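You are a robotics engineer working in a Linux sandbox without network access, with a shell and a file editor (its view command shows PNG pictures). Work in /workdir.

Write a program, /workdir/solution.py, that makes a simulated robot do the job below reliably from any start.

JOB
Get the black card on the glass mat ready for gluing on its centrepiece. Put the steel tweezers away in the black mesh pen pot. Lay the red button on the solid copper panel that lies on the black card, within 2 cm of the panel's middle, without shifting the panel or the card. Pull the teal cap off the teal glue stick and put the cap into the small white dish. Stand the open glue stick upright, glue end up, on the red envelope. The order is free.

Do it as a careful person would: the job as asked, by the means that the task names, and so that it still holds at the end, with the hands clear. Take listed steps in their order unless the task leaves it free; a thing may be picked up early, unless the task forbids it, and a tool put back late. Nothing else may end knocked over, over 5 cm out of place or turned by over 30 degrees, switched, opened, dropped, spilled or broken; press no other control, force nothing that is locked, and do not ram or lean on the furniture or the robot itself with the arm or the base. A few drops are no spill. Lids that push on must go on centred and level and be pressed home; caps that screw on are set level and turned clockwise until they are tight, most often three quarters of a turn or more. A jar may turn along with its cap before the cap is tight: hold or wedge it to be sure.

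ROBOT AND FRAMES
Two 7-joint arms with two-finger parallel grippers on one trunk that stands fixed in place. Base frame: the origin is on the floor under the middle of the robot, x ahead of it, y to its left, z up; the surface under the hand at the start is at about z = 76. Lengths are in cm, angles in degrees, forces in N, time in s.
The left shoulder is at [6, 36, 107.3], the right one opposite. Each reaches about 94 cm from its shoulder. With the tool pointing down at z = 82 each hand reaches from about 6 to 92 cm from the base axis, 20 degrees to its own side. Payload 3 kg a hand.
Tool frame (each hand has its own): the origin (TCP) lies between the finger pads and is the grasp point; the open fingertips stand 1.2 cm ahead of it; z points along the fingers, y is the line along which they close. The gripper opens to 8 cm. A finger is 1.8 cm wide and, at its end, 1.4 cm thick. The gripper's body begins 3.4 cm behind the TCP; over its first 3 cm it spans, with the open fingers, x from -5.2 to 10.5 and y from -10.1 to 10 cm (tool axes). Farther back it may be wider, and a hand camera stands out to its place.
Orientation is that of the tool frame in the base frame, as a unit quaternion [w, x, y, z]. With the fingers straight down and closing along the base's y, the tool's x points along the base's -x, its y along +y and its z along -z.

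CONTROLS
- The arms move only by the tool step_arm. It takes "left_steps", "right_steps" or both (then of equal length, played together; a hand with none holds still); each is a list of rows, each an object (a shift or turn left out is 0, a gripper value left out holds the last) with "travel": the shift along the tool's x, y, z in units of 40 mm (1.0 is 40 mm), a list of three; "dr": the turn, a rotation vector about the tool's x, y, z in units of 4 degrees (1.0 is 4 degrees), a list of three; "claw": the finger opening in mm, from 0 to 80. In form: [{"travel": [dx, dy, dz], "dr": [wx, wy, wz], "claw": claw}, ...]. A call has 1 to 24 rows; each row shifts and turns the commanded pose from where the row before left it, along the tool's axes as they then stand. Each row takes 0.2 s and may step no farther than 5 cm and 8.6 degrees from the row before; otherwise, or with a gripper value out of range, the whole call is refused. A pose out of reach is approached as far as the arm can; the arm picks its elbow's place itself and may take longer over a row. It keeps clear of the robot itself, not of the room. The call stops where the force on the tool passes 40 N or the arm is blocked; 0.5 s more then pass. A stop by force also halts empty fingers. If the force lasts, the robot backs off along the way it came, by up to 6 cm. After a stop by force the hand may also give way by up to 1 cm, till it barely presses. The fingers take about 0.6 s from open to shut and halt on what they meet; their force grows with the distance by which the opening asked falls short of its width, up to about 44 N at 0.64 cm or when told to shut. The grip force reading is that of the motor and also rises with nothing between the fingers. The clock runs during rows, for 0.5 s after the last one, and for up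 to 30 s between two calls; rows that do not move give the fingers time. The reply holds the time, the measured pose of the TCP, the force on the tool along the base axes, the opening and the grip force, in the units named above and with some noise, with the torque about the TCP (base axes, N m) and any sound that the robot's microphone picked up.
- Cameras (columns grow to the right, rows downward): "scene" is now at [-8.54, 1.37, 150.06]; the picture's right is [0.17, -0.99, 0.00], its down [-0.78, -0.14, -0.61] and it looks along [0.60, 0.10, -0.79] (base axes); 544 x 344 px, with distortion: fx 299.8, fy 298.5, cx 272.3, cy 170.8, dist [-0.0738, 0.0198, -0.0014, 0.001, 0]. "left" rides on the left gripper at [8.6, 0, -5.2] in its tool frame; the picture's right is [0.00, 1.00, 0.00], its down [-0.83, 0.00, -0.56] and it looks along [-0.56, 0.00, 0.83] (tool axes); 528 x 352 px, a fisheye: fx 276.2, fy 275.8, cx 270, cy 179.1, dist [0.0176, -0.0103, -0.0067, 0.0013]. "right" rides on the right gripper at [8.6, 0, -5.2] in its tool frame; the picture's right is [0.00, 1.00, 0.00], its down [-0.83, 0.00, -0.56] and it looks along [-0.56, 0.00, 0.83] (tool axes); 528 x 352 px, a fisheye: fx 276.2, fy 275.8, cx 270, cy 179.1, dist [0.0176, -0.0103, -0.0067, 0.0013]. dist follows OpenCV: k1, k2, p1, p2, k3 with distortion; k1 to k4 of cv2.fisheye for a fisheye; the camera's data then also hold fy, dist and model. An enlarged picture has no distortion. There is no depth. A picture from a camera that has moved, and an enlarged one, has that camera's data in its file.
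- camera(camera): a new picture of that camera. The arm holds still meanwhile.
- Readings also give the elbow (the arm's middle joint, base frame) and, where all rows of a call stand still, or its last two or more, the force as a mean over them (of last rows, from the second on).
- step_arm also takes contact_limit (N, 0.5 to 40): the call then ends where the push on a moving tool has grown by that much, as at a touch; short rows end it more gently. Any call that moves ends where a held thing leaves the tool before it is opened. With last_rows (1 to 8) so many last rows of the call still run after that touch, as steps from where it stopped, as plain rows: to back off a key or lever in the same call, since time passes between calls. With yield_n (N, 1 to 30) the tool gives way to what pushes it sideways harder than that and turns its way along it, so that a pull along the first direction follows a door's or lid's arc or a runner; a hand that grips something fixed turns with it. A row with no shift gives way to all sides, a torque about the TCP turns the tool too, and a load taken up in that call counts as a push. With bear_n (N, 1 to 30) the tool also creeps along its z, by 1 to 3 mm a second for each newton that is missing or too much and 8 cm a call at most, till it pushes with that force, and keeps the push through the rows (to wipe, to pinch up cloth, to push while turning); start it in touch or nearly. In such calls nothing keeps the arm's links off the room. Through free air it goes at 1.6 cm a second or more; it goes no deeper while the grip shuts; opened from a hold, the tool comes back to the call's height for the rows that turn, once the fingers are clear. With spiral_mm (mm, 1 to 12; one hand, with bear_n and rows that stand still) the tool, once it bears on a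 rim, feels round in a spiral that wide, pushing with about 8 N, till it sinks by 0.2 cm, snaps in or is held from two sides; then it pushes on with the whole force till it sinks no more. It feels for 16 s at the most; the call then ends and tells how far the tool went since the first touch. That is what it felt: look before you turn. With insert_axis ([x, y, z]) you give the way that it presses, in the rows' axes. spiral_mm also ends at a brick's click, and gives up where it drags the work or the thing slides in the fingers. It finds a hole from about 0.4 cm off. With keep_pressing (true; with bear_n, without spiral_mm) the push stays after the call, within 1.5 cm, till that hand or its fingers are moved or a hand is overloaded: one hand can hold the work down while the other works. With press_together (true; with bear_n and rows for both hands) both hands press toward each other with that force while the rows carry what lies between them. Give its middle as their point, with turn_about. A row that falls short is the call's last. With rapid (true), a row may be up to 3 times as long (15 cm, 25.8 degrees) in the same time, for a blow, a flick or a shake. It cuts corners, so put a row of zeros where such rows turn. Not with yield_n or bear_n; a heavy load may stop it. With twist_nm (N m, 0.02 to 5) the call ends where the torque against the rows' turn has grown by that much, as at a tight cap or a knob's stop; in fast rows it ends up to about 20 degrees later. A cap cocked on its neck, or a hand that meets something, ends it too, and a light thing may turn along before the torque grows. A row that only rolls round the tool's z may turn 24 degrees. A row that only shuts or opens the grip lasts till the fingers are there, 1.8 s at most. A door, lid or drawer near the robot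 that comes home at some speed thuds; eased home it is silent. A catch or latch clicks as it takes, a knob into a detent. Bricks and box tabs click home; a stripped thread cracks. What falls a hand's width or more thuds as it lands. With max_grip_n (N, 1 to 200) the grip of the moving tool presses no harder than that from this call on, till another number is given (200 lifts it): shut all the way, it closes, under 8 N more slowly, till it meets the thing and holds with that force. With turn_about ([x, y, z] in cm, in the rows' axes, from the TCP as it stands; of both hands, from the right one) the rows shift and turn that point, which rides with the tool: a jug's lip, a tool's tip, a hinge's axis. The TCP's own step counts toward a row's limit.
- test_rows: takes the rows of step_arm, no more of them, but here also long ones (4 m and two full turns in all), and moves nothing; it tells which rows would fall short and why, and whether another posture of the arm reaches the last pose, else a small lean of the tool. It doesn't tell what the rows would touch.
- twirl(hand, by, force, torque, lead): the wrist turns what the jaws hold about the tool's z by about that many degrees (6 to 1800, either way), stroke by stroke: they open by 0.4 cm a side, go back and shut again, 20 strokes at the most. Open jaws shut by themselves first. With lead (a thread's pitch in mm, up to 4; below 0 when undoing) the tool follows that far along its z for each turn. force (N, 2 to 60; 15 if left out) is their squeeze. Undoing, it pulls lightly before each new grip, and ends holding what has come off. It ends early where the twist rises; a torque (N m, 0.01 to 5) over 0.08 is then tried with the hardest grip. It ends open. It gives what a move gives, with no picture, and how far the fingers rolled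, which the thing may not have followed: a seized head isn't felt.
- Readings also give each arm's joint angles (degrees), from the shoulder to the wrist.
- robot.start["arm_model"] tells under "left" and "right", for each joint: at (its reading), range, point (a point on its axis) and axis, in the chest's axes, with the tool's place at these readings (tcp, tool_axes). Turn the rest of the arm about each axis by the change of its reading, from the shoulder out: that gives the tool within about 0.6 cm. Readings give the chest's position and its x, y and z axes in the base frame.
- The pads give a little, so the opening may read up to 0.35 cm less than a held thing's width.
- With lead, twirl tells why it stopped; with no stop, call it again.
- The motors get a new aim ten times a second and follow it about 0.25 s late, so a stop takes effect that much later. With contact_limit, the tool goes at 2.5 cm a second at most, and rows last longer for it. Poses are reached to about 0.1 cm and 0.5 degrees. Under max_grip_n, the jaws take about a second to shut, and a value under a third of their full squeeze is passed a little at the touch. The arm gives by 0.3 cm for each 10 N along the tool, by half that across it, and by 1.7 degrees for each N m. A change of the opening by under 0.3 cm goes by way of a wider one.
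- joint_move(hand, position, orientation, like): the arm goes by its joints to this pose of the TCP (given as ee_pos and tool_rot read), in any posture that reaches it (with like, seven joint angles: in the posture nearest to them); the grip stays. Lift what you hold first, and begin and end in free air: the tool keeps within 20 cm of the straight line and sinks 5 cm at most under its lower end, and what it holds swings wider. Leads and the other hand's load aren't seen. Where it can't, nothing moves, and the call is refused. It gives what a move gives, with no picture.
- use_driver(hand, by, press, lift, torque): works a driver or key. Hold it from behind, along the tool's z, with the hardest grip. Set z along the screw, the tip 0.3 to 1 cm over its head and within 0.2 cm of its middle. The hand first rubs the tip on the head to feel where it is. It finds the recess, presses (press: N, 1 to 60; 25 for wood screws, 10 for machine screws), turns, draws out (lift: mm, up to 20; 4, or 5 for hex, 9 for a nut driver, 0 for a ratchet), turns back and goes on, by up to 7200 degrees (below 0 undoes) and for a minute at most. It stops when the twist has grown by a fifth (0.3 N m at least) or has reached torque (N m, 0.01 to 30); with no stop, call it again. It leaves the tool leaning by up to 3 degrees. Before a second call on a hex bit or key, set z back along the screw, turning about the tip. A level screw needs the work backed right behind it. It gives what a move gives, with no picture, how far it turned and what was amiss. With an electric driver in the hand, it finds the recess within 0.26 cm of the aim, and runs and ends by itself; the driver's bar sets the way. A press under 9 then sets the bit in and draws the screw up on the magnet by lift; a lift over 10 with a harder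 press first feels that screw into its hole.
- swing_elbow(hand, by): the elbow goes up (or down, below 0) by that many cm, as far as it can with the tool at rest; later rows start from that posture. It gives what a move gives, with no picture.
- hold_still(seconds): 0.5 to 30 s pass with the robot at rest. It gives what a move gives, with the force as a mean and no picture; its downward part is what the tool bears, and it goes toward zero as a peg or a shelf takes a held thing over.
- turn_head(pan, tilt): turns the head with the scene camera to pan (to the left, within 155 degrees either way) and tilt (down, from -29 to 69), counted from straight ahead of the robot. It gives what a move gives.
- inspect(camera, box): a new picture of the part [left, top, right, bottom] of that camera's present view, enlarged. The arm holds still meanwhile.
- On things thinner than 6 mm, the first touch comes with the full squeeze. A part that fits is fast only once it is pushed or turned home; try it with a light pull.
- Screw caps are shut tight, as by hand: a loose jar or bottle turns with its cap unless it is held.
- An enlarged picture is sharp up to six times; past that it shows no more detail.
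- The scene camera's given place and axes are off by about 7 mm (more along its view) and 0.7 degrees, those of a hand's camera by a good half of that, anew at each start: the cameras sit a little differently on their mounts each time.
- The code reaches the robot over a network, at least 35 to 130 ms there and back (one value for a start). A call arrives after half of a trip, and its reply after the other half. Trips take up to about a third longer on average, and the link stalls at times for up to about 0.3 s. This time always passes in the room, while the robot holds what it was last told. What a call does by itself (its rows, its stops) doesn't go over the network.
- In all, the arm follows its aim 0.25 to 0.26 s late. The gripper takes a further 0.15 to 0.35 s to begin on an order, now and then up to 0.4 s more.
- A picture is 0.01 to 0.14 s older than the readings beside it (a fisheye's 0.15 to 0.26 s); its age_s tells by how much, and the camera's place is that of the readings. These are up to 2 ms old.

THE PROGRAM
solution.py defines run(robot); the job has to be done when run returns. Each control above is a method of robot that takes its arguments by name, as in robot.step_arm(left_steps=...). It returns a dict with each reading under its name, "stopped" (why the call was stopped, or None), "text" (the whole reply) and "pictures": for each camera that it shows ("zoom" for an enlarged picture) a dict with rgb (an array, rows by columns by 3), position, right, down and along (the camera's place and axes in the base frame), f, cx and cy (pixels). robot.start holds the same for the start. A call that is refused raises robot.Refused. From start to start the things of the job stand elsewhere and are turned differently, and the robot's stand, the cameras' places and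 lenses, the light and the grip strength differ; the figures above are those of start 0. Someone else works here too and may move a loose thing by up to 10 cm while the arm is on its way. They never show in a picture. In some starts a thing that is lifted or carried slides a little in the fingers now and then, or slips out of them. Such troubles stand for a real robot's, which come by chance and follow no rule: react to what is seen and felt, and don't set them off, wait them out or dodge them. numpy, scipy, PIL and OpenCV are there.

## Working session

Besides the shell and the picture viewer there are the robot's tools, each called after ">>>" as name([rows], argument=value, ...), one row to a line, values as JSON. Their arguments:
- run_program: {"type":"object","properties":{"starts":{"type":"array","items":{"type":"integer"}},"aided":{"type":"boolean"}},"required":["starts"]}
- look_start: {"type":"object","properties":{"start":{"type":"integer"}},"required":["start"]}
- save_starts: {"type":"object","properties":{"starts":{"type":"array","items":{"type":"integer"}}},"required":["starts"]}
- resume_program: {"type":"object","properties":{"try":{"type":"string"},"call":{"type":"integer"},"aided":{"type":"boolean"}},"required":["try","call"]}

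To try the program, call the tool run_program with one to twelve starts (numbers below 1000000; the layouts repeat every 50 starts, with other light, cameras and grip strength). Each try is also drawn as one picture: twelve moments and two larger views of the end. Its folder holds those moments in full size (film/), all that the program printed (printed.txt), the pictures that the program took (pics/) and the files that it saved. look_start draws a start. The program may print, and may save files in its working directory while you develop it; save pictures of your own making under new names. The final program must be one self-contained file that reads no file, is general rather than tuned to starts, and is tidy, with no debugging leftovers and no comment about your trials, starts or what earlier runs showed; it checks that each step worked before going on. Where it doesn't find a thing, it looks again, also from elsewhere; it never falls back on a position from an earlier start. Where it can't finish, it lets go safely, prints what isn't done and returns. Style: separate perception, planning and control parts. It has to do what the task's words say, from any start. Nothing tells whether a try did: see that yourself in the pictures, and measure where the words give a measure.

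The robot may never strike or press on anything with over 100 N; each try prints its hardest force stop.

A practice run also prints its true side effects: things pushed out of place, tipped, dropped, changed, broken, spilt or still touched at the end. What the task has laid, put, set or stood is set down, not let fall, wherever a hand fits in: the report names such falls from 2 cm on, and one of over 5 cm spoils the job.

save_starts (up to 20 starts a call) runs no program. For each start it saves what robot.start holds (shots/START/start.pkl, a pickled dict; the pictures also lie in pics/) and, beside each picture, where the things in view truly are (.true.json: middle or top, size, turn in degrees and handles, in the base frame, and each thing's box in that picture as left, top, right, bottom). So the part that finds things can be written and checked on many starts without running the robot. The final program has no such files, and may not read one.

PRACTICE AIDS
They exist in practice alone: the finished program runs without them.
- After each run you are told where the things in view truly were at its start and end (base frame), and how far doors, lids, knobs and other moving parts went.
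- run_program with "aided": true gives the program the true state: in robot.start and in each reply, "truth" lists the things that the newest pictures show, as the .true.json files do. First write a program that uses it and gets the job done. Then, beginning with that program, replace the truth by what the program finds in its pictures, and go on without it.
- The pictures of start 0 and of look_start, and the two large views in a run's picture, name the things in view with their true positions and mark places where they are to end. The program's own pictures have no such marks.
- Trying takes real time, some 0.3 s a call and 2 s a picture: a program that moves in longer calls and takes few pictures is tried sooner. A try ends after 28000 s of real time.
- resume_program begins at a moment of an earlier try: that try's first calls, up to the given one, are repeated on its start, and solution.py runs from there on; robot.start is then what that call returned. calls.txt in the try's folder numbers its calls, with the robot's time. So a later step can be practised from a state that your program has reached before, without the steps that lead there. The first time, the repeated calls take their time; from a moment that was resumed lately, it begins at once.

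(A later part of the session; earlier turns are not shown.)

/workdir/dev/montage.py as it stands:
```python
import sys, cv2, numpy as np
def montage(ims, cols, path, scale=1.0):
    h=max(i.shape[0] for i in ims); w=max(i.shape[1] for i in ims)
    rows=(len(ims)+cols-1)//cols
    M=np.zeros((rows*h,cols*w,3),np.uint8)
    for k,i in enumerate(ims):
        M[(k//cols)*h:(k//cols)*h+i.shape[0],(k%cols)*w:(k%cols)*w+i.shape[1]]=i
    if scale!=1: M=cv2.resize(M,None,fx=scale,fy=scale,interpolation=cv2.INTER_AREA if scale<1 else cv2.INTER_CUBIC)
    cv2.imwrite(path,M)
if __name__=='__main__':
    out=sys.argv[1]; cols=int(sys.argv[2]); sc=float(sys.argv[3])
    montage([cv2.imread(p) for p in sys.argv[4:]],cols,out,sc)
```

>>> run_program(starts=[940,941,942,943,944,945,946,947,948,949])

```text
start 940: the program ran to its end; ended at 273 s after 142 calls; force stops 0; side effects: none; picture: runs/076_start940/film.png
truly, at the start (base frame, cm): steel craft tweezers middle [71.6, -7.1, 76.8], turned -122.0 degrees; pen pot middle [34.7, -24.1, 80.9], turned -77.0 degrees; button middle [22.1, 0.5, 76.2], turned 31.0 degrees; copper spacer panel middle [53.7, 14.5, 76.6], turned -93.0 degrees; glue stick middle [40.0, -13.0, 80.3], turned -90.0 degrees; small dish middle [52.5, -8.0, 77.7], turned -90.0 degrees; red envelope middle [34.3, 15.1, 76.0], turned -90.0 degrees; red gel pen cap middle [36.0, -27.4, 86.7], turned -77.0 degrees; yellow gel pen cap middle [35.0, -27.7, 86.8], turned -77.0 degrees; clear glue cap middle [67.7, 26.1, 78.1], turned -90.0 degrees; copper tree base middle [73.0, 21.0, 76.6], turned -63.0 degrees; wide copper tree tier middle [73.5, 22.2, 76.5], turned -30.0 degrees; glass craft mat middle [64.1, 14.7, 76.2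], turned -90.0 degrees; copper tree top middle [75.2, 19.4, 76.5], turned -63.0 degrees; glue stick cap middle [40.0, -13.0, 84.1], turned -90.0 degrees; red gel pen middle [35.4, -24.7, 82.3], turned -77.0 degrees
truly, at the end (base frame, cm): steel craft tweezers middle [36.9, -25.6, 82.2], turned 81.0 degrees; pen pot middle [34.7, -24.1, 80.9], turned -77.0 degrees; button middle [53.8, 14.3, 76.8], turned -29.0 degrees; copper spacer panel middle [53.7, 14.5, 76.6], turned -93.0 degrees; glue stick middle [34.3, 15.0, 80.4], turned 28.0 degrees; small dish middle [52.5, -8.0, 77.7], turned -90.0 degrees; red envelope middle [34.3, 15.1, 76.0], turned -90.0 degrees; craft glue bottle middle [37.7, -57.0, 77.5], turned -90.0 degrees; yellow gel pen cap middle [35.0, -27.7, 86.7], turned -77.0 degrees; red gel pen cap middle [36.0, -27.5, 86.7], turned -76.0 degrees; white insert paper middle [54.0, -60.5, 76.0]; cream card base middle [52.5, -40.5, 76.0], turned -88.0 degrees; tweezer leg middle [37.0, -25.4, 82.7], turned to -0.0 degrees (shut 0.0, open 4.0); yellow gel pen middle [34.3, -24.9, 82.2], turned -77.0 degrees; red gel pen middle [35.4, -24.7, 82.2], turned -76.0 degrees; sliding press bed middle [64.4, 65.0, 81.3], slid to 0.0 (shut 0.0, open 17.0)
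truly, parts that move: sliding press bed slides from 0 (shut) to 170 (open) mm: 0 at the start, 0 to 0 on the way, 0 at the end; press crank turns from 0 (shut) to 360 (open) degrees: 0 at the start, 0 to 0 on the way, 0 at the end; tweezer leg turns from 0 (shut) to 4 (open) degrees: -0 at the start, -0 to 0.1 on the way, -0 at the end
holding the button
set the button down
holding the tweezers
set the tweezers down
holding the stick
pulled the cap off
set the stick down
set the cap down
done: the button on the middle of the copper panel
done: the tweezers in the pen pot
done: the open glue stick upright on the envelope
done: the cap in the dish

start 941: the program ran to its end; ended at 376 s after 190 calls; force stops 0; side effects: none; picture: runs/076_start941/film.png
truly, at the start (base frame, cm): steel craft tweezers middle [86.6, -12.2, 76.8], turned -122.0 degrees; pen pot middle [39.4, -7.3, 80.9], turned 20.0 degrees; button middle [56.7, 19.7, 76.2], turned 80.0 degrees; copper spacer panel middle [68.7, 9.5, 76.6], turned -93.0 degrees; glue stick middle [55.0, -18.0, 80.3], turned -90.0 degrees; small dish middle [71.5, -14.9, 77.7], turned -48.0 degrees; red envelope middle [42.4, 22.7, 76.0], turned -68.0 degrees; glue stick cap middle [55.0, -18.0, 84.1], turned -90.0 degrees; yellow gel pen cap middle [42.9, -6.6, 86.8], turned 20.0 degrees; red gel pen cap middle [42.6, -5.6, 86.7], turned 20.0 degrees; yellow gel pen middle [40.3, -7.6, 82.3], turned 20.0 degrees; black card panel middle [68.7, 9.7, 76.5], turned -94.0 degrees; red gel pen middle [39.9, -6.5, 82.3], turned 20.0 degrees; clear glue cap middle [82.7, 21.1, 78.1], turned -90.0 degrees; glass craft mat middle [79.1, 9.7, 76.2], turned -90.0 degrees; copper art deco frame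 middle [69.6, -0.4, 76.5], turned -95.0 degrees
truly, at the end (base frame, cm): steel craft tweezers middle [37.7, -7.8, 81.6], turned 111.0 degrees; pen pot middle [39.3, -7.2, 80.9], turned 20.0 degrees; button middle [68.7, 9.5, 76.8], turned 50.0 degrees; copper spacer panel middle [68.7, 9.5, 76.6], turned -94.0 degrees; glue stick middle [42.4, 22.7, 80.4], turned -105.0 degrees; small dish middle [71.5, -14.9, 77.7], turned -48.0 degrees; red envelope middle [42.4, 22.7, 76.0], turned -68.0 degrees; craft glue bottle middle [52.7, -62.0, 77.5], turned -90.0 degrees; cream card base middle [67.5, -45.5, 76.0], turned -88.0 degrees; white insert paper middle [69.0, -65.5, 76.0]; ruler middle [61.5, 82.0, 76.1], turned -89.0 degrees
truly, parts that move: tweezer leg turns from 0 (shut) to 4 (open) degrees: -0 at the start, -0 to 0.2 on the way, -0 at the end; sliding press bed slides from 0 (shut) to 170 (open) mm: 0 at the start, 0 to 0 on the way, 0 at the end; press crank turns from 0 (shut) to 360 (open) degrees: 0 at the start, 0 to 0 on the way, 0 at the end
holding the button
set the button down
holding the tweezers
setback: the tweezers slipped out of the fingers
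holding the tweezers
set the tweezers down
holding the stick
pulled the cap off
set the stick down
set the cap down
done: the button on the middle of the copper panel
done: the tweezers in the pen pot
done: the open glue stick upright on the envelope
done: the cap in the dish

start 942: the program ran to its end; ended at 281 s after 145 calls; force stops 0; side effects: none; picture: runs/076_start942/film.png
truly, at the start (base frame, cm): steel craft tweezers middle [71.6, -12.1, 76.8], turned -122.0 degrees; pen pot middle [37.6, -7.5, 80.9], turned -13.0 degrees; button middle [39.1, 6.2, 76.2], turned -102.0 degrees; copper spacer panel middle [53.7, 9.5, 76.6], turned -93.0 degrees; glue stick middle [40.0, -18.0, 80.3], turned -90.0 degrees; small dish middle [56.1, -13.7, 77.7], turned 141.0 degrees; red envelope middle [31.0, 21.1, 76.0], turned -135.0 degrees; glue stick cap middle [40.0, -18.0, 84.1], turned -90.0 degrees; yellow gel pen cap middle [41.0, -8.8, 86.8], turned -13.0 degrees; clear glue cap middle [67.7, 21.1, 78.1], turned -90.0 degrees; red gel pen cap middle [41.2, -7.8, 86.7], turned -13.0 degrees; glass craft mat middle [64.1, 9.7, 76.2], turned -90.0 degrees; black card panel middle [53.7, 9.7, 76.5], turned -94.0 degrees; copper tree base middle [73.0, 16.0, 76.6], turned -63.0 degrees; wide copper tree tier middle [73.5, 17.2, 76.5], turned -30.0 degrees; copper tree top middle [75.2, 14.4, 76.5], turned -63.0 degrees
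truly, at the end (base frame, cm): steel craft tweezers middle [35.8, -7.6, 81.5], turned -80.0 degrees; pen pot middle [37.6, -7.5, 80.9], turned -13.0 degrees; button middle [53.7, 9.5, 76.8], turned -147.0 degrees; copper spacer panel middle [53.7, 9.5, 76.6], turned -93.0 degrees; glue stick middle [31.1, 21.4, 80.4], turned -180.0 degrees; small dish middle [56.1, -13.7, 77.7], turned 141.0 degrees; red envelope middle [31.0, 21.1, 76.0], turned -135.0 degrees; craft glue bottle middle [37.7, -62.0, 77.5], turned -90.0 degrees; cream card base middle [52.5, -45.5, 76.0], turned -88.0 degrees; white insert paper middle [54.0, -65.5, 76.0]; sliding press bed middle [64.4, 60.0, 81.3], slid to 0.0 (shut 0.0, open 17.0); ruler middle [46.5, 82.0, 76.1], turned -89.0 degrees; press crank middle [72.0, 56.8, 85.1], turned to 0.0 degrees (shut 0.0, open 360.0); white background panel middle [56.5, -30.0, 76.0], turned -92.0 degrees; red mounting card middle [60.0, 76.5, 76.0], turned -96.0 degrees; kraft gift tag middle [65.5, -38.5, 76.0], turned -94.0 degrees
truly, parts that move: sliding press bed slides from 0 (shut) to 170 (open) mm: 0 at the start, 0 to 0 on the way, 0 at the end; press crank turns from 0 (shut) to 360 (open) degrees: 0 at the start, 0 to 0 on the way, 0 at the end; tweezer leg turns from 0 (shut) to 4 (open) degrees: -0 at the start, -0 to 0.1 on the way, -0 at the end
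holding the button
set the button down
holding the tweezers
set the tweezers down
holding the stick
pulled the cap off
set the stick down
set the cap down
done: the button on the middle of the copper panel
done: the tweezers in the pen pot
done: the open glue stick upright on the envelope
done: the cap in the dish

start 943: the program ran to its end; ended at 293 s after 154 calls; force stops 0; side effects: none; picture: runs/076_start943/film.png
truly, at the start (base frame, cm): steel craft tweezers middle [76.6, -12.2, 76.8], turned -122.0 degrees; pen pot middle [34.9, -13.8, 80.9], turned 130.0 degrees; button middle [42.7, 3.4, 76.2], turned 35.0 degrees; copper spacer panel middle [58.7, 9.5, 76.6], turned -93.0 degrees; glue stick middle [45.0, -18.0, 80.3], turned -90.0 degrees; small dish middle [62.1, -12.3, 77.7], turned 87.0 degrees; red envelope middle [36.9, 20.1, 76.0], turned -32.0 degrees; glue stick cap middle [45.0, -18.0, 84.1], turned -90.0 degrees; yellow gel pen cap middle [33.0, -10.7, 86.8], turned 130.0 degrees; red gel pen cap middle [32.2, -11.4, 86.7], turned 131.0 degrees; black card panel middle [58.7, 9.7, 76.5], turned -94.0 degrees; yellow gel pen middle [34.8, -12.9, 82.3], turned 130.0 degrees; red gel pen middle [34.0, -13.6, 82.3], turned 131.0 degrees; clear glue cap middle [72.7, 21.1, 78.1], turned -90.0 degrees; white background panel middle [61.5, -30.0, 76.0], turned -92.0 degrees; glass craft mat middle [69.1, 9.7, 76.2], turned -90.0 degrees
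truly, at the end (base frame, cm): steel craft tweezers middle [33.7, -16.6, 82.4], turned 89.0 degrees; pen pot middle [34.9, -13.8, 80.9], turned 130.0 degrees; button middle [58.6, 9.5, 76.8], turned -14.0 degrees; copper spacer panel middle [58.7, 9.5, 76.6], turned -93.0 degrees; glue stick middle [36.7, 19.9, 80.4], turned 150.0 degrees; small dish middle [62.1, -12.3, 77.7], turned 87.0 degrees; red envelope middle [36.9, 20.1, 76.0], turned -32.0 degrees; craft glue bottle middle [42.7, -62.0, 77.5], turned -90.0 degrees; cream card base middle [57.5, -45.5, 76.0], turned -88.0 degrees; white insert paper middle [59.0, -65.5, 76.0]; sliding press bed middle [69.4, 60.0, 81.3], slid to 0.0 (shut 0.0, open 17.0); ruler middle [51.5, 82.0, 76.1], turned -89.0 degrees; tweezer leg middle [33.8, -16.3, 82.8], turned to -0.0 degrees (shut 0.0, open 4.0); white background panel middle [61.5, -30.0, 76.0], turned -92.0 degrees; press crank middle [77.0, 56.8, 85.1], turned to 0.0 degrees (shut 0.0, open 360.0); red gel pen middle [34.0, -13.6, 82.2], turned 131.0 degrees
truly, parts that move: sliding press bed slides from 0 (shut) to 170 (open) mm: 0 at the start, 0 to 0 on the way, 0 at the end; press crank turns from 0 (shut) to 360 (open) degrees: 0 at the start, 0 to 0 on the way, 0 at the end; tweezer leg turns from 0 (shut) to 4 (open) degrees: -0 at the start, -0 to 0.1 on the way, -0 at the end
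things have changed on the way to the button; planning anew
things have changed on the way to the button; planning anew
holding the button
set the button down
holding the tweezers
set the tweezers down
holding the stick
pulled the cap off
set the stick down
set the cap down
done: the button on the middle of the copper panel
done: the tweezers in the pen pot
done: the open glue stick upright on the envelope
done: the cap in the dish

start 944: the program ran to its end; ended at 299 s after 151 calls; force stops 1, the hardest at 40 N; side effects: none; picture: runs/076_start944/film.png
truly, at the start (base frame, cm): steel craft tweezers middle [76.6, -12.1, 76.8], turned -122.0 degrees; pen pot middle [36.4, -17.7, 80.9], turned -131.0 degrees; button middle [42.9, 13.3, 76.2], turned 4.0 degrees; copper spacer panel middle [58.7, 9.5, 76.6], turned -93.0 degrees; glue stick middle [45.0, -18.0, 80.3], turned -90.0 degrees; small dish middle [60.3, -14.1, 77.7], turned 85.0 degrees; red envelope middle [29.7, 23.8, 76.0], turned 15.0 degrees; glue stick cap middle [45.0, -18.0, 84.1], turned -90.0 degrees; clear glue cap middle [72.7, 21.1, 78.1], turned -90.0 degrees; red gel pen cap middle [34.5, -20.7, 86.7], turned -131.0 degrees; yellow gel pen cap middle [33.6, -20.0, 86.8], turned -131.0 degrees; white background panel middle [61.5, -30.0, 76.0], turned -92.0 degrees; glass craft mat middle [69.1, 9.7, 76.2], turned -90.0 degrees; copper tree base middle [78.0, 16.0, 76.6], turned -63.0 degrees; wide copper tree tier middle [78.5, 17.2, 76.5], turned -30.0 degrees; black card panel middle [58.7, 9.7, 76.5], turned -94.0 degrees
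truly, at the end (base frame, cm): steel craft tweezers middle [36.6, -20.3, 82.1], turned 26.0 degrees; pen pot middle [36.4, -17.7, 80.9], turned -131.0 degrees; button middle [58.7, 9.5, 76.8], turned 20.0 degrees; copper spacer panel middle [58.7, 9.5, 76.6], turned -93.0 degrees; glue stick middle [29.3, 23.8, 80.4], turned 135.0 degrees; small dish middle [60.3, -14.1, 77.7], turned 85.0 degrees; red envelope middle [29.7, 23.8, 76.0], turned 14.0 degrees; craft glue bottle middle [42.7, -62.0, 77.5], turned -90.0 degrees; cream card base middle [57.5, -45.5, 76.0], turned -88.0 degrees; white insert paper middle [59.0, -65.5, 76.0]; red gel pen cap middle [34.3, -20.6, 86.7], turned -133.0 degrees; yellow gel pen cap middle [33.6, -19.9, 86.8], turned -130.0 degrees; tweezer leg middle [36.5, -20.1, 82.5], turned to -0.0 degrees (shut 0.0, open 4.0); sliding press bed middle [69.4, 60.0, 81.3], slid to 0.0 (shut 0.0, open 17.0); ruler middle [51.5, 82.0, 76.1], turned -89.0 degrees; red gel pen middle [36.2, -18.5, 82.2], turned -133.0 degrees
truly, parts that move: sliding press bed slides from 0 (shut) to 170 (open) mm: 0 at the start, 0 to 0 on the way, 0 at the end; tweezer leg turns from 0 (shut) to 4 (open) degrees: -0 at the start, -0 to 0.1 on the way, -0 at the end; press crank turns from 0 (shut) to 360 (open) degrees: 0 at the start, 0 to 0 on the way, 0 at the end
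holding the button
set the button down
holding the tweezers
set the tweezers down
holding the stick
pulled the cap off
set the stick down
set the cap down
done: the button on the middle of the copper panel
done: the tweezers in the pen pot
done: the open glue stick upright on the envelope
done: the cap in the dish

start 945: the program ran to its end; ended at 355 s after 177 calls; force stops 0; side effects: none; picture: runs/076_start945/film.png
truly, at the start (base frame, cm): steel craft tweezers middle [91.6, -17.2, 76.8], turned -122.0 degrees; pen pot middle [59.5, 2.0, 80.9], turned -72.0 degrees; button middle [55.3, 11.6, 76.2], turned 144.0 degrees; copper spacer panel middle [73.7, 4.5, 76.6], turned -93.0 degrees; glue stick middle [60.0, -23.0, 80.3], turned -90.0 degrees; small dish middle [71.4, -18.3, 77.7], turned 29.0 degrees; red envelope middle [42.3, 27.5, 76.0], turned 92.0 degrees; glue stick cap middle [60.0, -23.0, 84.1], turned -90.0 degrees; yellow gel pen cap middle [60.1, -1.6, 86.8], turned -72.0 degrees; red gel pen cap middle [61.1, -1.2, 86.7], turned -72.0 degrees; yellow gel pen middle [59.2, 1.1, 82.3], turned -72.0 degrees; red gel pen middle [60.2, 1.5, 82.3], turned -72.0 degrees
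truly, at the end (base frame, cm): steel craft tweezers middle [58.2, 0.0, 82.0], turned 123.0 degrees; pen pot middle [59.5, 2.0, 80.9], turned -72.0 degrees; button middle [73.7, 4.5, 76.8], turned 130.0 degrees; copper spacer panel middle [73.7, 4.5, 76.6], turned -93.0 degrees; glue stick middle [42.5, 27.7, 80.4], turned -90.0 degrees; small dish middle [71.4, -18.3, 77.7], turned 29.0 degrees; red envelope middle [42.3, 27.5, 76.0], turned 92.0 degrees; craft glue bottle middle [57.7, -67.0, 77.5], turned -90.0 degrees; cream card base middle [72.5, -50.5, 76.0], turned -88.0 degrees
truly, parts that move: tweezer leg turns from 0 (shut) to 4 (open) degrees: -0 at the start, -0 to -0 on the way, -0 at the end; sliding press bed slides from 0 (shut) to 170 (open) mm: 0 at the start, 0 to 0 on the way, 0 at the end; press crank turns from 0 (shut) to 360 (open) degrees: 0 at the start, 0 to 0 on the way, 0 at the end
holding the button
set the button down
holding the tweezers
set the tweezers down
holding the stick
pulled the cap off
set the stick down
set the cap down
done: the button on the middle of the copper panel
done: the tweezers in the pen pot
done: the open glue stick upright on the envelope
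done: the cap in the dish

start 946: the program ran to its end; ended at 304 s after 154 calls; force stops 0; side effects: none; picture: runs/076_start946/film.png
truly, at the start (base frame, cm): steel craft tweezers middle [76.6, -7.1, 76.8], turned -122.0 degrees; pen pot middle [35.5, 3.2, 80.9], turned 78.0 degrees; button middle [47.1, 36.6, 76.2], turned -170.0 degrees; copper spacer panel middle [58.7, 14.5, 76.6], turned -93.0 degrees; glue stick middle [45.0, -13.0, 80.3], turned -90.0 degrees; small dish middle [62.1, -7.8, 77.7], turned 170.0 degrees; red envelope middle [38.5, 26.9, 76.0], turned -9.0 degrees; glue stick cap middle [45.0, -13.0, 84.1], turned -90.0 degrees; yellow gel pen cap middle [36.7, 6.6, 86.8], turned 78.0 degrees; red gel pen cap middle [35.7, 6.8, 86.7], turned 78.0 degrees; yellow gel pen middle [36.2, 3.8, 82.3], turned 78.0 degrees; red gel pen middle [35.1, 4.0, 82.3], turned 78.0 degrees; white background panel middle [61.5, -25.0, 76.0], turned -92.0 degrees; copper art deco frame middle [59.6, 4.6, 76.5], turned -95.0 degrees; clear glue cap middle [72.7, 26.1, 78.1], turned -90.0 degrees; cream greeting label middle [70.5, -23.5, 76.0], turned -87.0 degrees
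truly, at the end (base frame, cm): steel craft tweezers middle [35.4, 1.6, 81.4], turned 4.0 degrees; pen pot middle [35.5, 3.2, 80.9], turned 78.0 degrees; button middle [58.7, 14.7, 76.8], turned 131.0 degrees; copper spacer panel middle [58.7, 14.5, 76.6], turned -93.0 degrees; glue stick middle [38.4, 26.9, 80.4], turned -175.0 degrees; small dish middle [62.1, -7.8, 77.7], turned 170.0 degrees; red envelope middle [38.5, 26.9, 76.0], turned -9.0 degrees; craft glue bottle middle [42.7, -57.0, 77.5], turned -90.0 degrees; white insert paper middle [59.0, -60.5, 76.0]; cream card base middle [57.5, -40.5, 76.0], turned -88.0 degrees; sliding press bed middle [69.4, 65.0, 81.3], slid to 0.0 (shut 0.0, open 17.0); ruler middle [51.5, 87.0, 76.1], turned -89.0 degrees; press crank middle [77.0, 61.8, 85.1], turned to 0.0 degrees (shut 0.0, open 360.0)
truly, parts that move: sliding press bed slides from 0 (shut) to 170 (open) mm: 0 at the start, 0 to 0 on the way, 0 at the end; press crank turns from 0 (shut) to 360 (open) degrees: 0 at the start, 0 to 0 on the way, 0 at the end; tweezer leg turns from 0 (shut) to 4 (open) degrees: -0 at the start, -0 to 0.1 on the way, -0 at the end
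holding the button
set the button down
holding the tweezers
set the tweezers down
holding the stick
pulled the cap off
set the stick down
set the cap down
done: the button on the middle of the copper panel
done: the tweezers in the pen pot
done: the open glue stick upright on the envelope
done: the cap in the dish

start 947: the program ran to its end; ended at 286 s after 147 calls; force stops 0; side effects: none; picture: runs/076_start947/film.png
truly, at the start (base frame, cm): steel craft tweezers middle [71.6, -17.1, 76.8], turned -122.0 degrees; pen pot middle [36.3, -4.1, 80.9], turned -53.0 degrees; button middle [25.0, -7.4, 76.2], turned -30.0 degrees; copper spacer panel middle [53.7, 4.5, 76.6], turned -93.0 degrees; glue stick middle [40.0, -23.0, 80.3], turned -90.0 degrees; small dish middle [56.5, -20.3, 77.7], turned 33.0 degrees; red envelope middle [25.7, 24.7, 76.0], turned 88.0 degrees; glue stick cap middle [40.0, -23.0, 84.1], turned -90.0 degrees; white background panel middle [56.5, -35.0, 76.0], turned -92.0 degrees; yellow gel pen cap middle [38.0, -7.3, 86.8], turned -54.0 degrees; red gel pen cap middle [38.9, -6.6, 86.7], turned -53.0 degrees; cream greeting label middle [65.5, -33.5, 76.0], turned -87.0 degrees; cream card base middle [52.5, -50.5, 76.0], turned -88.0 degrees; kraft gift tag middle [65.5, -43.5, 76.0], turned -94.0 degrees; clear glue cap middle [67.7, 16.1, 78.1], turned -90.0 degrees; red ink pad lid middle [75.0, -34.0, 77.4], turned -90.0 degrees
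truly, at the end (base frame, cm): steel craft tweezers middle [38.7, -4.2, 82.0], turned 105.0 degrees; pen pot middle [36.4, -4.0, 80.9], turned -54.0 degrees; button middle [53.6, 4.5, 76.8], turned -1.0 degrees; copper spacer panel middle [53.7, 4.5, 76.6], turned -93.0 degrees; glue stick middle [26.3, 24.9, 80.4], turned 105.0 degrees; small dish middle [56.5, -20.3, 77.7], turned 33.0 degrees; red envelope middle [25.7, 24.7, 76.0], turned 88.0 degrees; craft glue bottle middle [37.7, -67.0, 77.5], turned -90.0 degrees; cream card base middle [52.5, -50.5, 76.0], turned -88.0 degrees; sliding press bed middle [64.4, 55.0, 81.3], slid to 0.0 (shut 0.0, open 17.0); white insert paper middle [54.0, -70.5, 76.0]; ruler middle [46.5, 77.0, 76.1], turned -89.0 degrees; white background panel middle [56.5, -35.0, 76.0], turned -92.0 degrees; red mounting card middle [60.0, 71.5, 76.0], turned -96.0 degrees; press crank middle [72.0, 51.8, 85.1], turned to 0.0 degrees (shut 0.0, open 360.0); kraft gift tag middle [65.5, -43.5, 76.0], turned -94.0 degrees
truly, parts that move: sliding press bed slides from 0 (shut) to 170 (open) mm: 0 at the start, 0 to 0 on the way, 0 at the end; press crank turns from 0 (shut) to 360 (open) degrees: 0 at the start, 0 to 0 on the way, 0 at the end; tweezer leg turns from 0 (shut) to 4 (open) degrees: -0 at the start, -0 to 0.1 on the way, -0 at the end
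holding the button
set the button down
holding the tweezers
set the tweezers down
holding the stick
pulled the cap off
set the stick down
set the cap down
done: the button on the middle of the copper panel
done: the tweezers in the pen pot
done: the open glue stick upright on the envelope
done: the cap in the dish

start 948: the program ran to its end; ended at 278 s after 149 calls; force stops 0; side effects: none; picture: runs/076_start948/film.png
truly, at the start (base frame, cm): steel craft tweezers middle [76.6, -12.2, 76.8], turned -122.0 degrees; pen pot middle [27.4, -4.3, 80.9], turned 157.0 degrees; button middle [34.4, 23.1, 76.2], turned -124.0 degrees; copper spacer panel middle [58.7, 9.5, 76.6], turned -93.0 degrees; glue stick middle [45.0, -18.0, 80.3], turned -90.0 degrees; small dish middle [58.1, -10.8, 77.7], turned 1.0 degrees; red envelope middle [29.2, 11.1, 76.0], turned 90.0 degrees; glue stick cap middle [45.0, -18.0, 84.1], turned -90.0 degrees; red gel pen cap middle [23.9, -3.4, 86.7], turned 157.0 degrees; yellow gel pen cap middle [24.3, -2.4, 86.8], turned 157.0 degrees; red gel pen middle [26.5, -4.5, 82.3], turned 157.0 degrees; yellow gel pen middle [26.9, -3.5, 82.3], turned 157.0 degrees; black card panel middle [58.7, 9.7, 76.5], turned -94.0 degrees; white background panel middle [61.5, -30.0, 76.0], turned -92.0 degrees; copper art deco frame middle [59.6, -0.4, 76.5], turned -95.0 degrees; clear glue cap middle [72.7, 21.1, 78.1], turned -90.0 degrees
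truly, at the end (base frame, cm): steel craft tweezers middle [26.6, -2.0, 82.0], turned -2.0 degrees; pen pot middle [27.4, -4.3, 80.9], turned 157.0 degrees; button middle [58.4, 9.3, 76.8], turned -169.0 degrees; copper spacer panel middle [58.6, 9.5, 76.6], turned -93.0 degrees; glue stick middle [29.4, 11.3, 80.4], turned 90.0 degrees; small dish middle [58.1, -10.8, 77.7], turned 1.0 degrees; red envelope middle [29.2, 11.1, 76.0], turned 90.0 degrees; craft glue bottle middle [42.7, -62.0, 77.5], turned -90.0 degrees; cream card base middle [57.5, -45.5, 76.0], turned -88.0 degrees; white insert paper middle [59.0, -65.5, 76.0]; sliding press bed middle [69.4, 60.0, 81.3], slid to 0.0 (shut 0.0, open 17.0); ruler middle [51.5, 82.0, 76.1], turned -89.0 degrees; white background panel middle [61.5, -30.0, 76.0], turned -92.0 degrees; press crank middle [77.0, 56.8, 85.1], turned to 0.0 degrees (shut 0.0, open 360.0); kraft gift tag middle [70.5, -38.5, 76.0], turned -94.0 degrees
truly, parts that move: sliding press bed slides from 0 (shut) to 170 (open) mm: 0 at the start, 0 to 0 on the way, 0 at the end; press crank turns from 0 (shut) to 360 (open) degrees: 0 at the start, 0 to 0 on the way, 0 at the end; tweezer leg turns from 0 (shut) to 4 (open) degrees: -0 at the start, -0 to 0.1 on the way, -0 at the end
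holding the button
set the button down
holding the tweezers
set the tweezers down
holding the stick
pulled the cap off
set the stick down
set the cap down
done: the button on the middle of the copper panel
done: the tweezers in the pen pot
done: the open glue stick upright on the envelope
done: the cap in the dish

start 949: the program ran to its end; ended at 291 s after 157 calls; force stops 0; side effects: none; picture: runs/076_start949/film.png
truly, at the start (base frame, cm): steel craft tweezers middle [71.6, -17.1, 76.8], turned -122.0 degrees; pen pot middle [29.8, -18.2, 80.9], turned -14.0 degrees; button middle [34.6, 19.8, 76.2], turned 172.0 degrees; copper spacer panel middle [53.7, 4.5, 76.6], turned -93.0 degrees; glue stick middle [40.0, -23.0, 80.3], turned -90.0 degrees; small dish middle [56.0, -18.9, 77.7], turned -76.0 degrees; red envelope middle [29.7, 8.5, 76.0], turned -94.0 degrees; yellow gel pen cap middle [33.1, -19.6, 86.8], turned -14.0 degrees; red gel pen cap middle [33.4, -18.6, 86.7], turned -14.0 degrees; glue stick cap middle [40.0, -23.0, 84.1], turned -90.0 degrees; yellow gel pen middle [30.4, -18.9, 82.3], turned -14.0 degrees; red gel pen middle [30.6, -17.8, 82.3], turned -14.0 degrees; clear glue cap middle [67.7, 16.1, 78.1], turned -90.0 degrees; black card panel middle [53.7, 4.7, 76.5], turned -94.0 degrees; glass craft mat middle [64.1, 4.7, 76.2], turned -90.0 degrees; copper tree base middle [73.0, 11.0, 76.6], turned -63.0 degrees
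truly, at the end (base frame, cm): steel craft tweezers middle [28.6, -18.2, 81.5], turned 90.0 degrees; pen pot middle [29.8, -18.2, 80.9], turned -14.0 degrees; button middle [53.4, 4.5, 76.8], turned 126.0 degrees; copper spacer panel middle [53.7, 4.5, 76.6], turned -93.0 degrees; glue stick middle [29.9, 8.8, 80.4], turned 151.0 degrees; small dish middle [56.0, -18.9, 77.7], turned -76.0 degrees; red envelope middle [29.7, 8.6, 76.0], turned -94.0 degrees; craft glue bottle middle [37.7, -67.0, 77.5], turned -90.0 degrees; cream card base middle [52.5, -50.5, 76.0], turned -88.0 degrees; sliding press bed middle [64.4, 55.0, 81.3], slid to 0.0 (shut 0.0, open 17.0); white insert paper middle [54.0, -70.5, 76.0]; ruler middle [46.5, 77.0, 76.1], turned -89.0 degrees; white background panel middle [56.5, -35.0, 76.0], turned -92.0 degrees; yellow gel pen cap middle [33.1, -19.7, 86.8], turned -13.0 degrees; red gel pen cap middle [33.4, -18.7, 86.8], turned -4.0 degrees; red mounting card middle [60.0, 71.5, 76.0], turned -96.0 degrees
truly, parts that move: sliding press bed slides from 0 (shut) to 170 (open) mm: 0 at the start, 0 to 0 on the way, 0 at the end; tweezer leg turns from 0 (shut) to 4 (open) degrees: -0 at the start, -0 to 0.1 on the way, -0 at the end; press crank turns from 0 (shut) to 360 (open) degrees: 0 at the start, 0 to 0 on the way, 0 at the end
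holding the button
set the button down
holding the tweezers
set the tweezers down
holding the stick
pulled the cap off
set the stick down
set the cap down
done: the button on the middle of the copper panel
done: the tweezers in the pen pot
done: the open glue stick upright on the envelope
done: the cap in the dish
```

```bash
cd /workdir && cp solution.py solution_final_1715.py && rm -rf src_bak_1715 && cp -r src src_bak_1715 && cat dev/ends.py && python3 dev/ends.py /tmp/ends.png runs/076_*
```

```text
import sys,glob,cv2,numpy as np
sys.path.insert(0,'dev')
from montage import montage
ims=[]
for d in sys.argv[2:]:
    f=cv2.imread(d+'/film.png')
    a=f[600:1000,0:640]
    last=cv2.imread(sorted(glob.glob(d+'/film/*.png'))[-1])
    last=cv2.resize(last,(int(400*last.shape[1]/last.shape[0]),400))
    w=f[600:1000,1080:1280]
    im=np.hstack([last[:300],cv2.resize(w[130:380],(240,300))]).copy()
    cv2.putText(im,d.split('_')[-1],(5,20),0,0.7,(0,255,255),2)
    ims.append(im)
montage(ims,2,sys.argv[1],1.0)
```

View /tmp/ends.png

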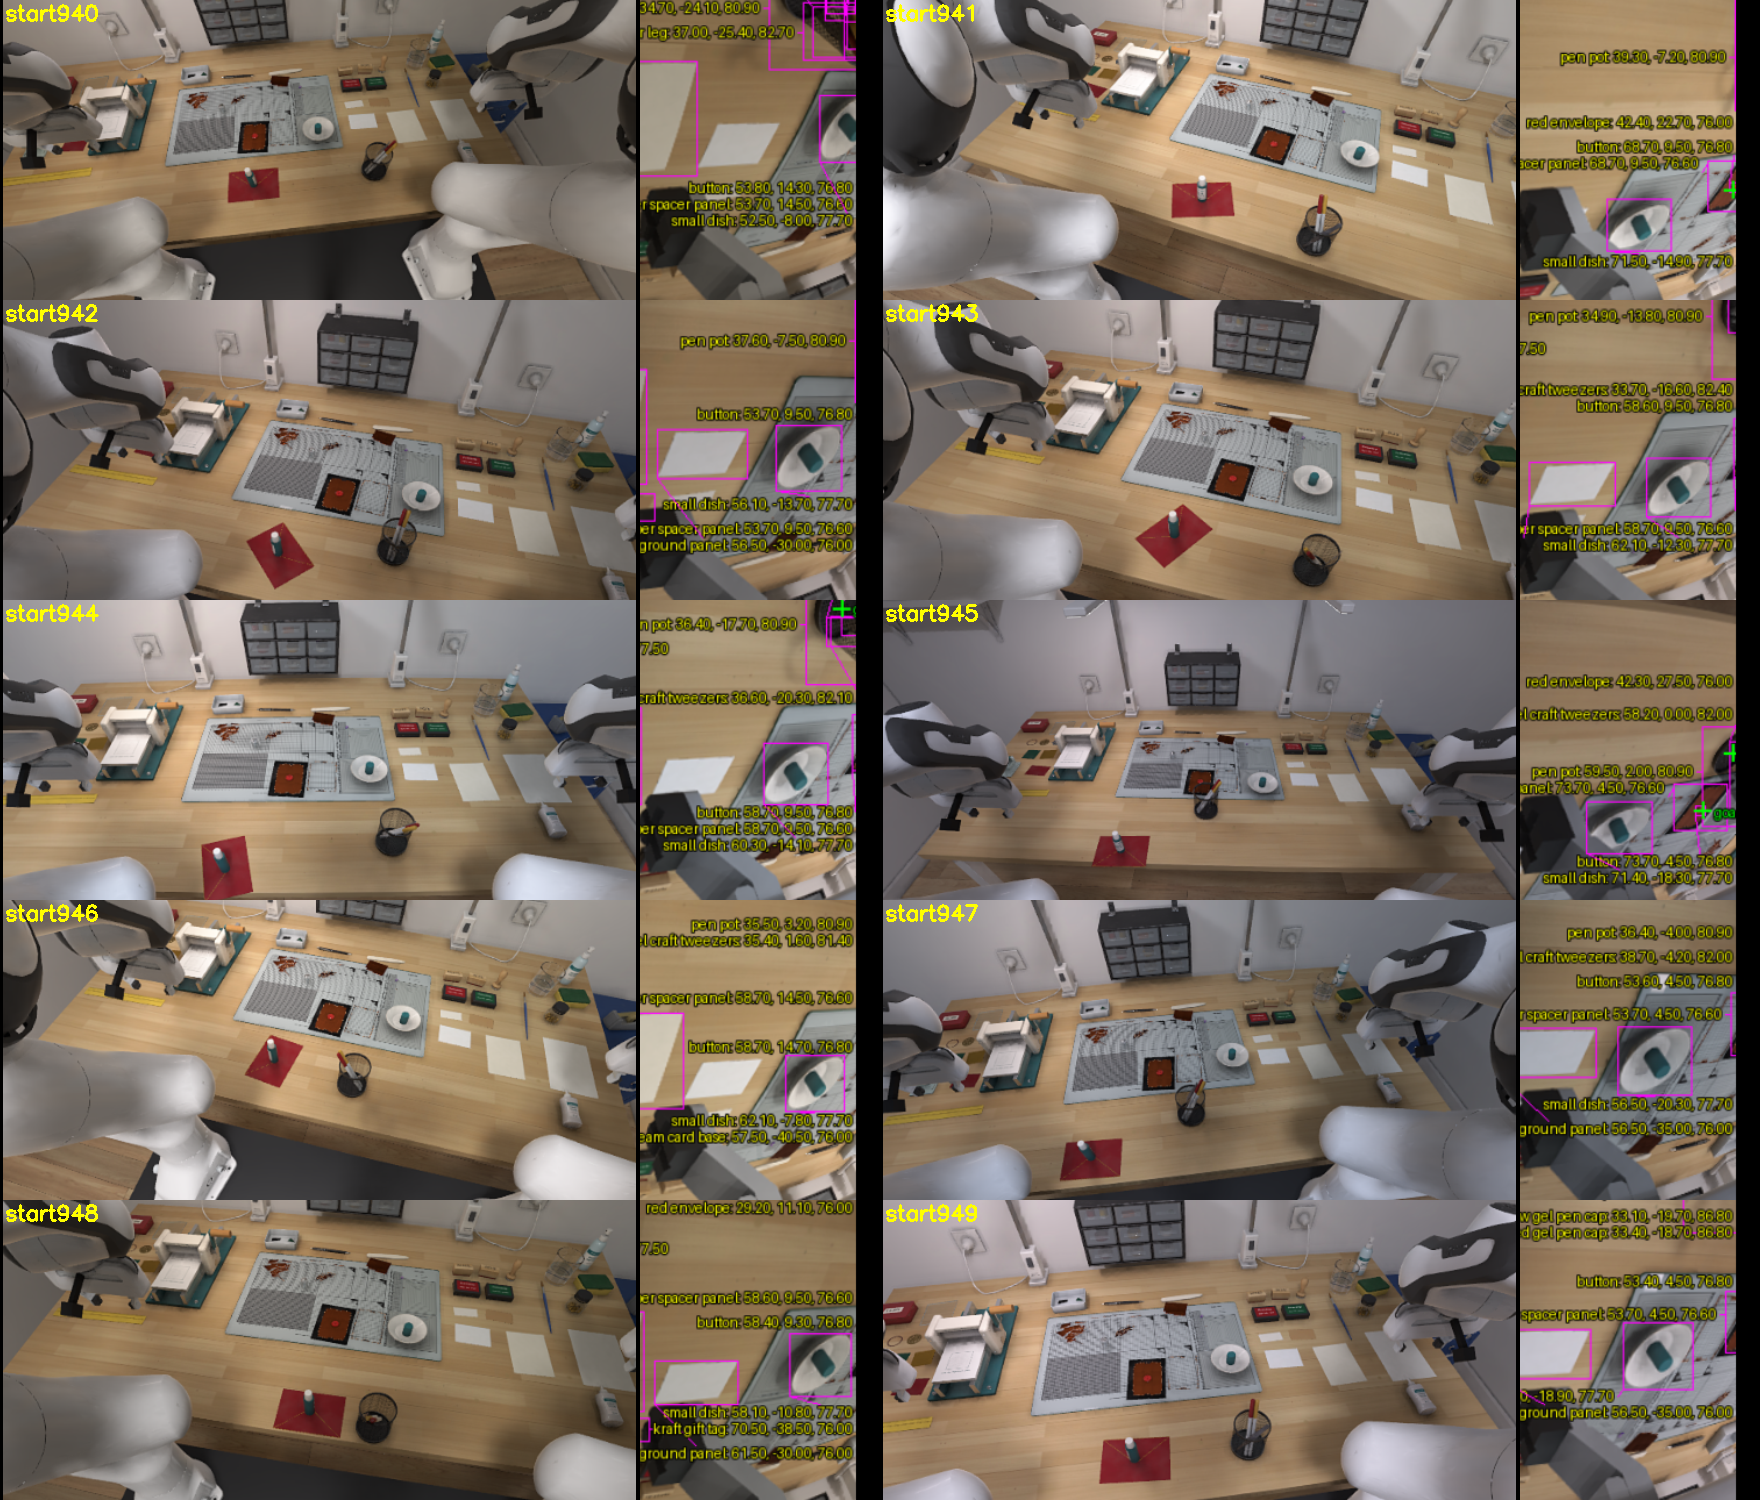

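```bash
cd /workdir && ls runs/076_start944; grep -n -i -E "stop|force" runs/076_start944/calls.txt | cut -c1-300 | head -20; echo; head -50 runs/076_start944/calls.txt | cut -c1-220
```

```text
calls.txt
film
film.png
pics
printed.txt
solution.py

1 3.8 s step_arm
2 6.8 s step_arm
3 8.4 s joint_move
4 9.8 s joint_move
5 10.1 s camera
6 11.8 s joint_move
7 12.2 s camera
8 15.1 s joint_move
9 18.0 s joint_move
10 18.4 s camera
11 22.4 s joint_move
12 24.9 s joint_move
13 27.0 s joint_move
14 27.4 s camera
15 30.1 s joint_move
16 30.5 s camera
17 32.1 s joint_move
18 32.5 s camera
19 35.4 s joint_move
20 38.4 s joint_move
21 38.8 s camera
22 52.8 s step_arm
23 56.4 s joint_move
24 58.4 s joint_move
25 58.8 s camera
26 64.0 s step_arm
27 64.4 s camera
28 66.3 s step_arm
29 68.7 s step_arm
30 72.9 s step_arm
31 74.1 s step_arm
32 76.2 s step_arm
33 76.6 s camera
34 78.0 s step_arm
35 78.4 s camera
36 80.2 s step_arm
37 83.0 s step_arm
38 83.8 s step_arm
39 85.0 s step_arm
40 87.4 s step_arm
41 87.8 s camera
42 90.6 s step_arm
43 92.8 s joint_move
44 95.1 s joint_move
45 96.4 s joint_move
46 98.6 s joint_move
47 99.9 s joint_move
48 101.5 s joint_move
49 103.0 s joint_move
50 103.4 s camera
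```

```bash
cd /workdir && cat src/d_control.py
```

```text
# ======================================================================================
# Control
# ======================================================================================

def read_pose(readings, side):
    w, x, y, z = readings[side + '_tool_rot']
    pose = shift(readings[side + '_ee_pos'])
    pose[:3, :3] = Rotation.from_quat([x, y, z, w]).as_matrix()
    return pose


class Arm:
    """One arm with its gripper. Both arms share one dict of the latest readings."""

    MAX_ROWS, ROW_LENGTH, ROW_ANGLE = 24, 4.0, 4.0

    def __init__(self, robot, side, readings):
        self.robot, self.side, self.readings = robot, side, readings
        self.model = ArmModel(robot.start['arm_model'][side], np.array(readings['chest position']))
        self.aim = self.pose  # the commanded pose, from which rows count
        self.load = None      # the held thing, with its pose in the tool frame
        self.width = 0.0      # the opening when it was gripped
        self.empty = 0.0      # the opening below which it is gone
        self.heard = ''       # the sounds during this arm's moves

    @property
    def pose(self):
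        return read_pose(self.readings, self.side)

    @property
    def posture(self):
        return np.array(self.readings[self.side + '_joint angles'], float)

    @property
    def gap(self):
        return self.readings[self.side + '_finger_gap']

    @property
    def gripping(self):
        return self.gap > self.empty

    def _note(self, reply):
        self.readings.update(reply)
        self.heard += str(reply.get('heard', ''))
        if reply['stopped'] or apart(self.pose, self.aim)[0] > 0.8:
            self.aim = self.pose
        self.check_load()
        return reply['stopped']

    def _step(self, rows, **options):
        return self._note(self.robot.step_arm(**{self.side + '_steps': rows}, **options))

    def check_load(self):
        if self.load is not None and not self.gripping:
            lost, self.load = self.held(), None
            raise Slip(lost)

    def _run(self, goals, step, **options):
        """Goes straight through the goals; returns why it stopped early, or None."""
        poses = [self.aim] + list(goals)
        path = path_through(poses, piece_counts(poses, step, min(7.0, 3.0 * step)))
        for first in range(0, len(path) - 1, self.MAX_ROWS):
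            part = path[first:first + self.MAX_ROWS + 1]
            moves = inverse(part[:-1]) @ part[1:]
            turns = Rotation.from_matrix(moves[:, :3, :3]).as_rotvec(degrees=True)
            rows = [{'travel': (move[:3, 3] / self.ROW_LENGTH).tolist(), 'dr': (swing / self.ROW_ANGLE).tolist()}
                    for move, swing in zip(moves, turns)]
            self.aim = part[-1]
            stopped = self._step(rows, **options)
            if stopped:
                return stopped
        return None

    def move(self, *goals, step=2.5):
        """Through free air."""
        stopped = self._run(goals, step)
        distance, angle = apart(self.pose, goals[-1])
        if stopped or distance > 1.0 or angle > 5.0:
            raise Setback(f'the {self.side} hand did not get there ({stopped})')

    def creep(self, goal, limit=4.0, step=0.5):
        """Slowly; returns whether a touch ended the move."""
        return bool(self._run([goal], step, contact_limit=limit))

    def feel_down(self, depth):
        """Sinks by up to depth; returns whether it met something."""
        return self.creep(shift(-depth * Z) @ self.aim, limit=2.0, step=0.1)

    def swing(self, posture):
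        """By the joints, in pieces short enough to keep to the planned way. Returns whether the robot agreed."""
        start = self.posture
        pieces = int(np.ceil((np.abs(posture - start) / [60, 45, 60, 45, 75, 60, 170]).max()))
        for target in np.linspace(start, posture, max(pieces, 1) + 1)[1:]:
            pose = self.model.poses(target[None])[0]
            x, y, z, w = Rotation.from_matrix(pose[:3, :3]).as_quat().tolist()
            try:
                reply = self.robot.joint_move(hand=self.side, position=pose[:3, 3].tolist(),
                                              orientation=[w, x, y, z], like=target.tolist())
            except self.robot.Refused:
                return False
            self.aim = pose
            if self._note(reply):
                raise Setback(f'the {self.side} arm was stopped ({reply["stopped"]})')
        return True

    def open(self, gap):
        self.load = None
        if abs(self.gap - gap) > 0.25:
            self._step([{'claw': 10.0 * gap}])

    def grip(self, thing, least, most, slowly=False):
        """Shuts on a thing whose width should lie in this range; returns whether it does.

        slowly: step by step, for fingertips that graze a surface and would catch on it.
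        """
        on_the_way = np.arange(self.gap - 0.4, max(least, 0.4), -0.4).tolist() if slowly else []
        self._step([{'claw': 10.0 * gap} for gap in on_the_way + [0.0]])
        if not least < self.gap < most:
            return False
        self.width, self.empty = self.gap, min(least, 0.4 * self.gap)
        self.load = replace(thing, pose=inverse(self.pose) @ thing.pose)
        self.load.pose[1, 3] -= carry(self.load.pose, thing.balls()[:, :3])[:, 1].mean()  # the fingers centre it
        return True

    def held(self):
        """The held thing, in the base frame."""
        return replace(self.load, pose=self.pose @ self.load.pose)
```

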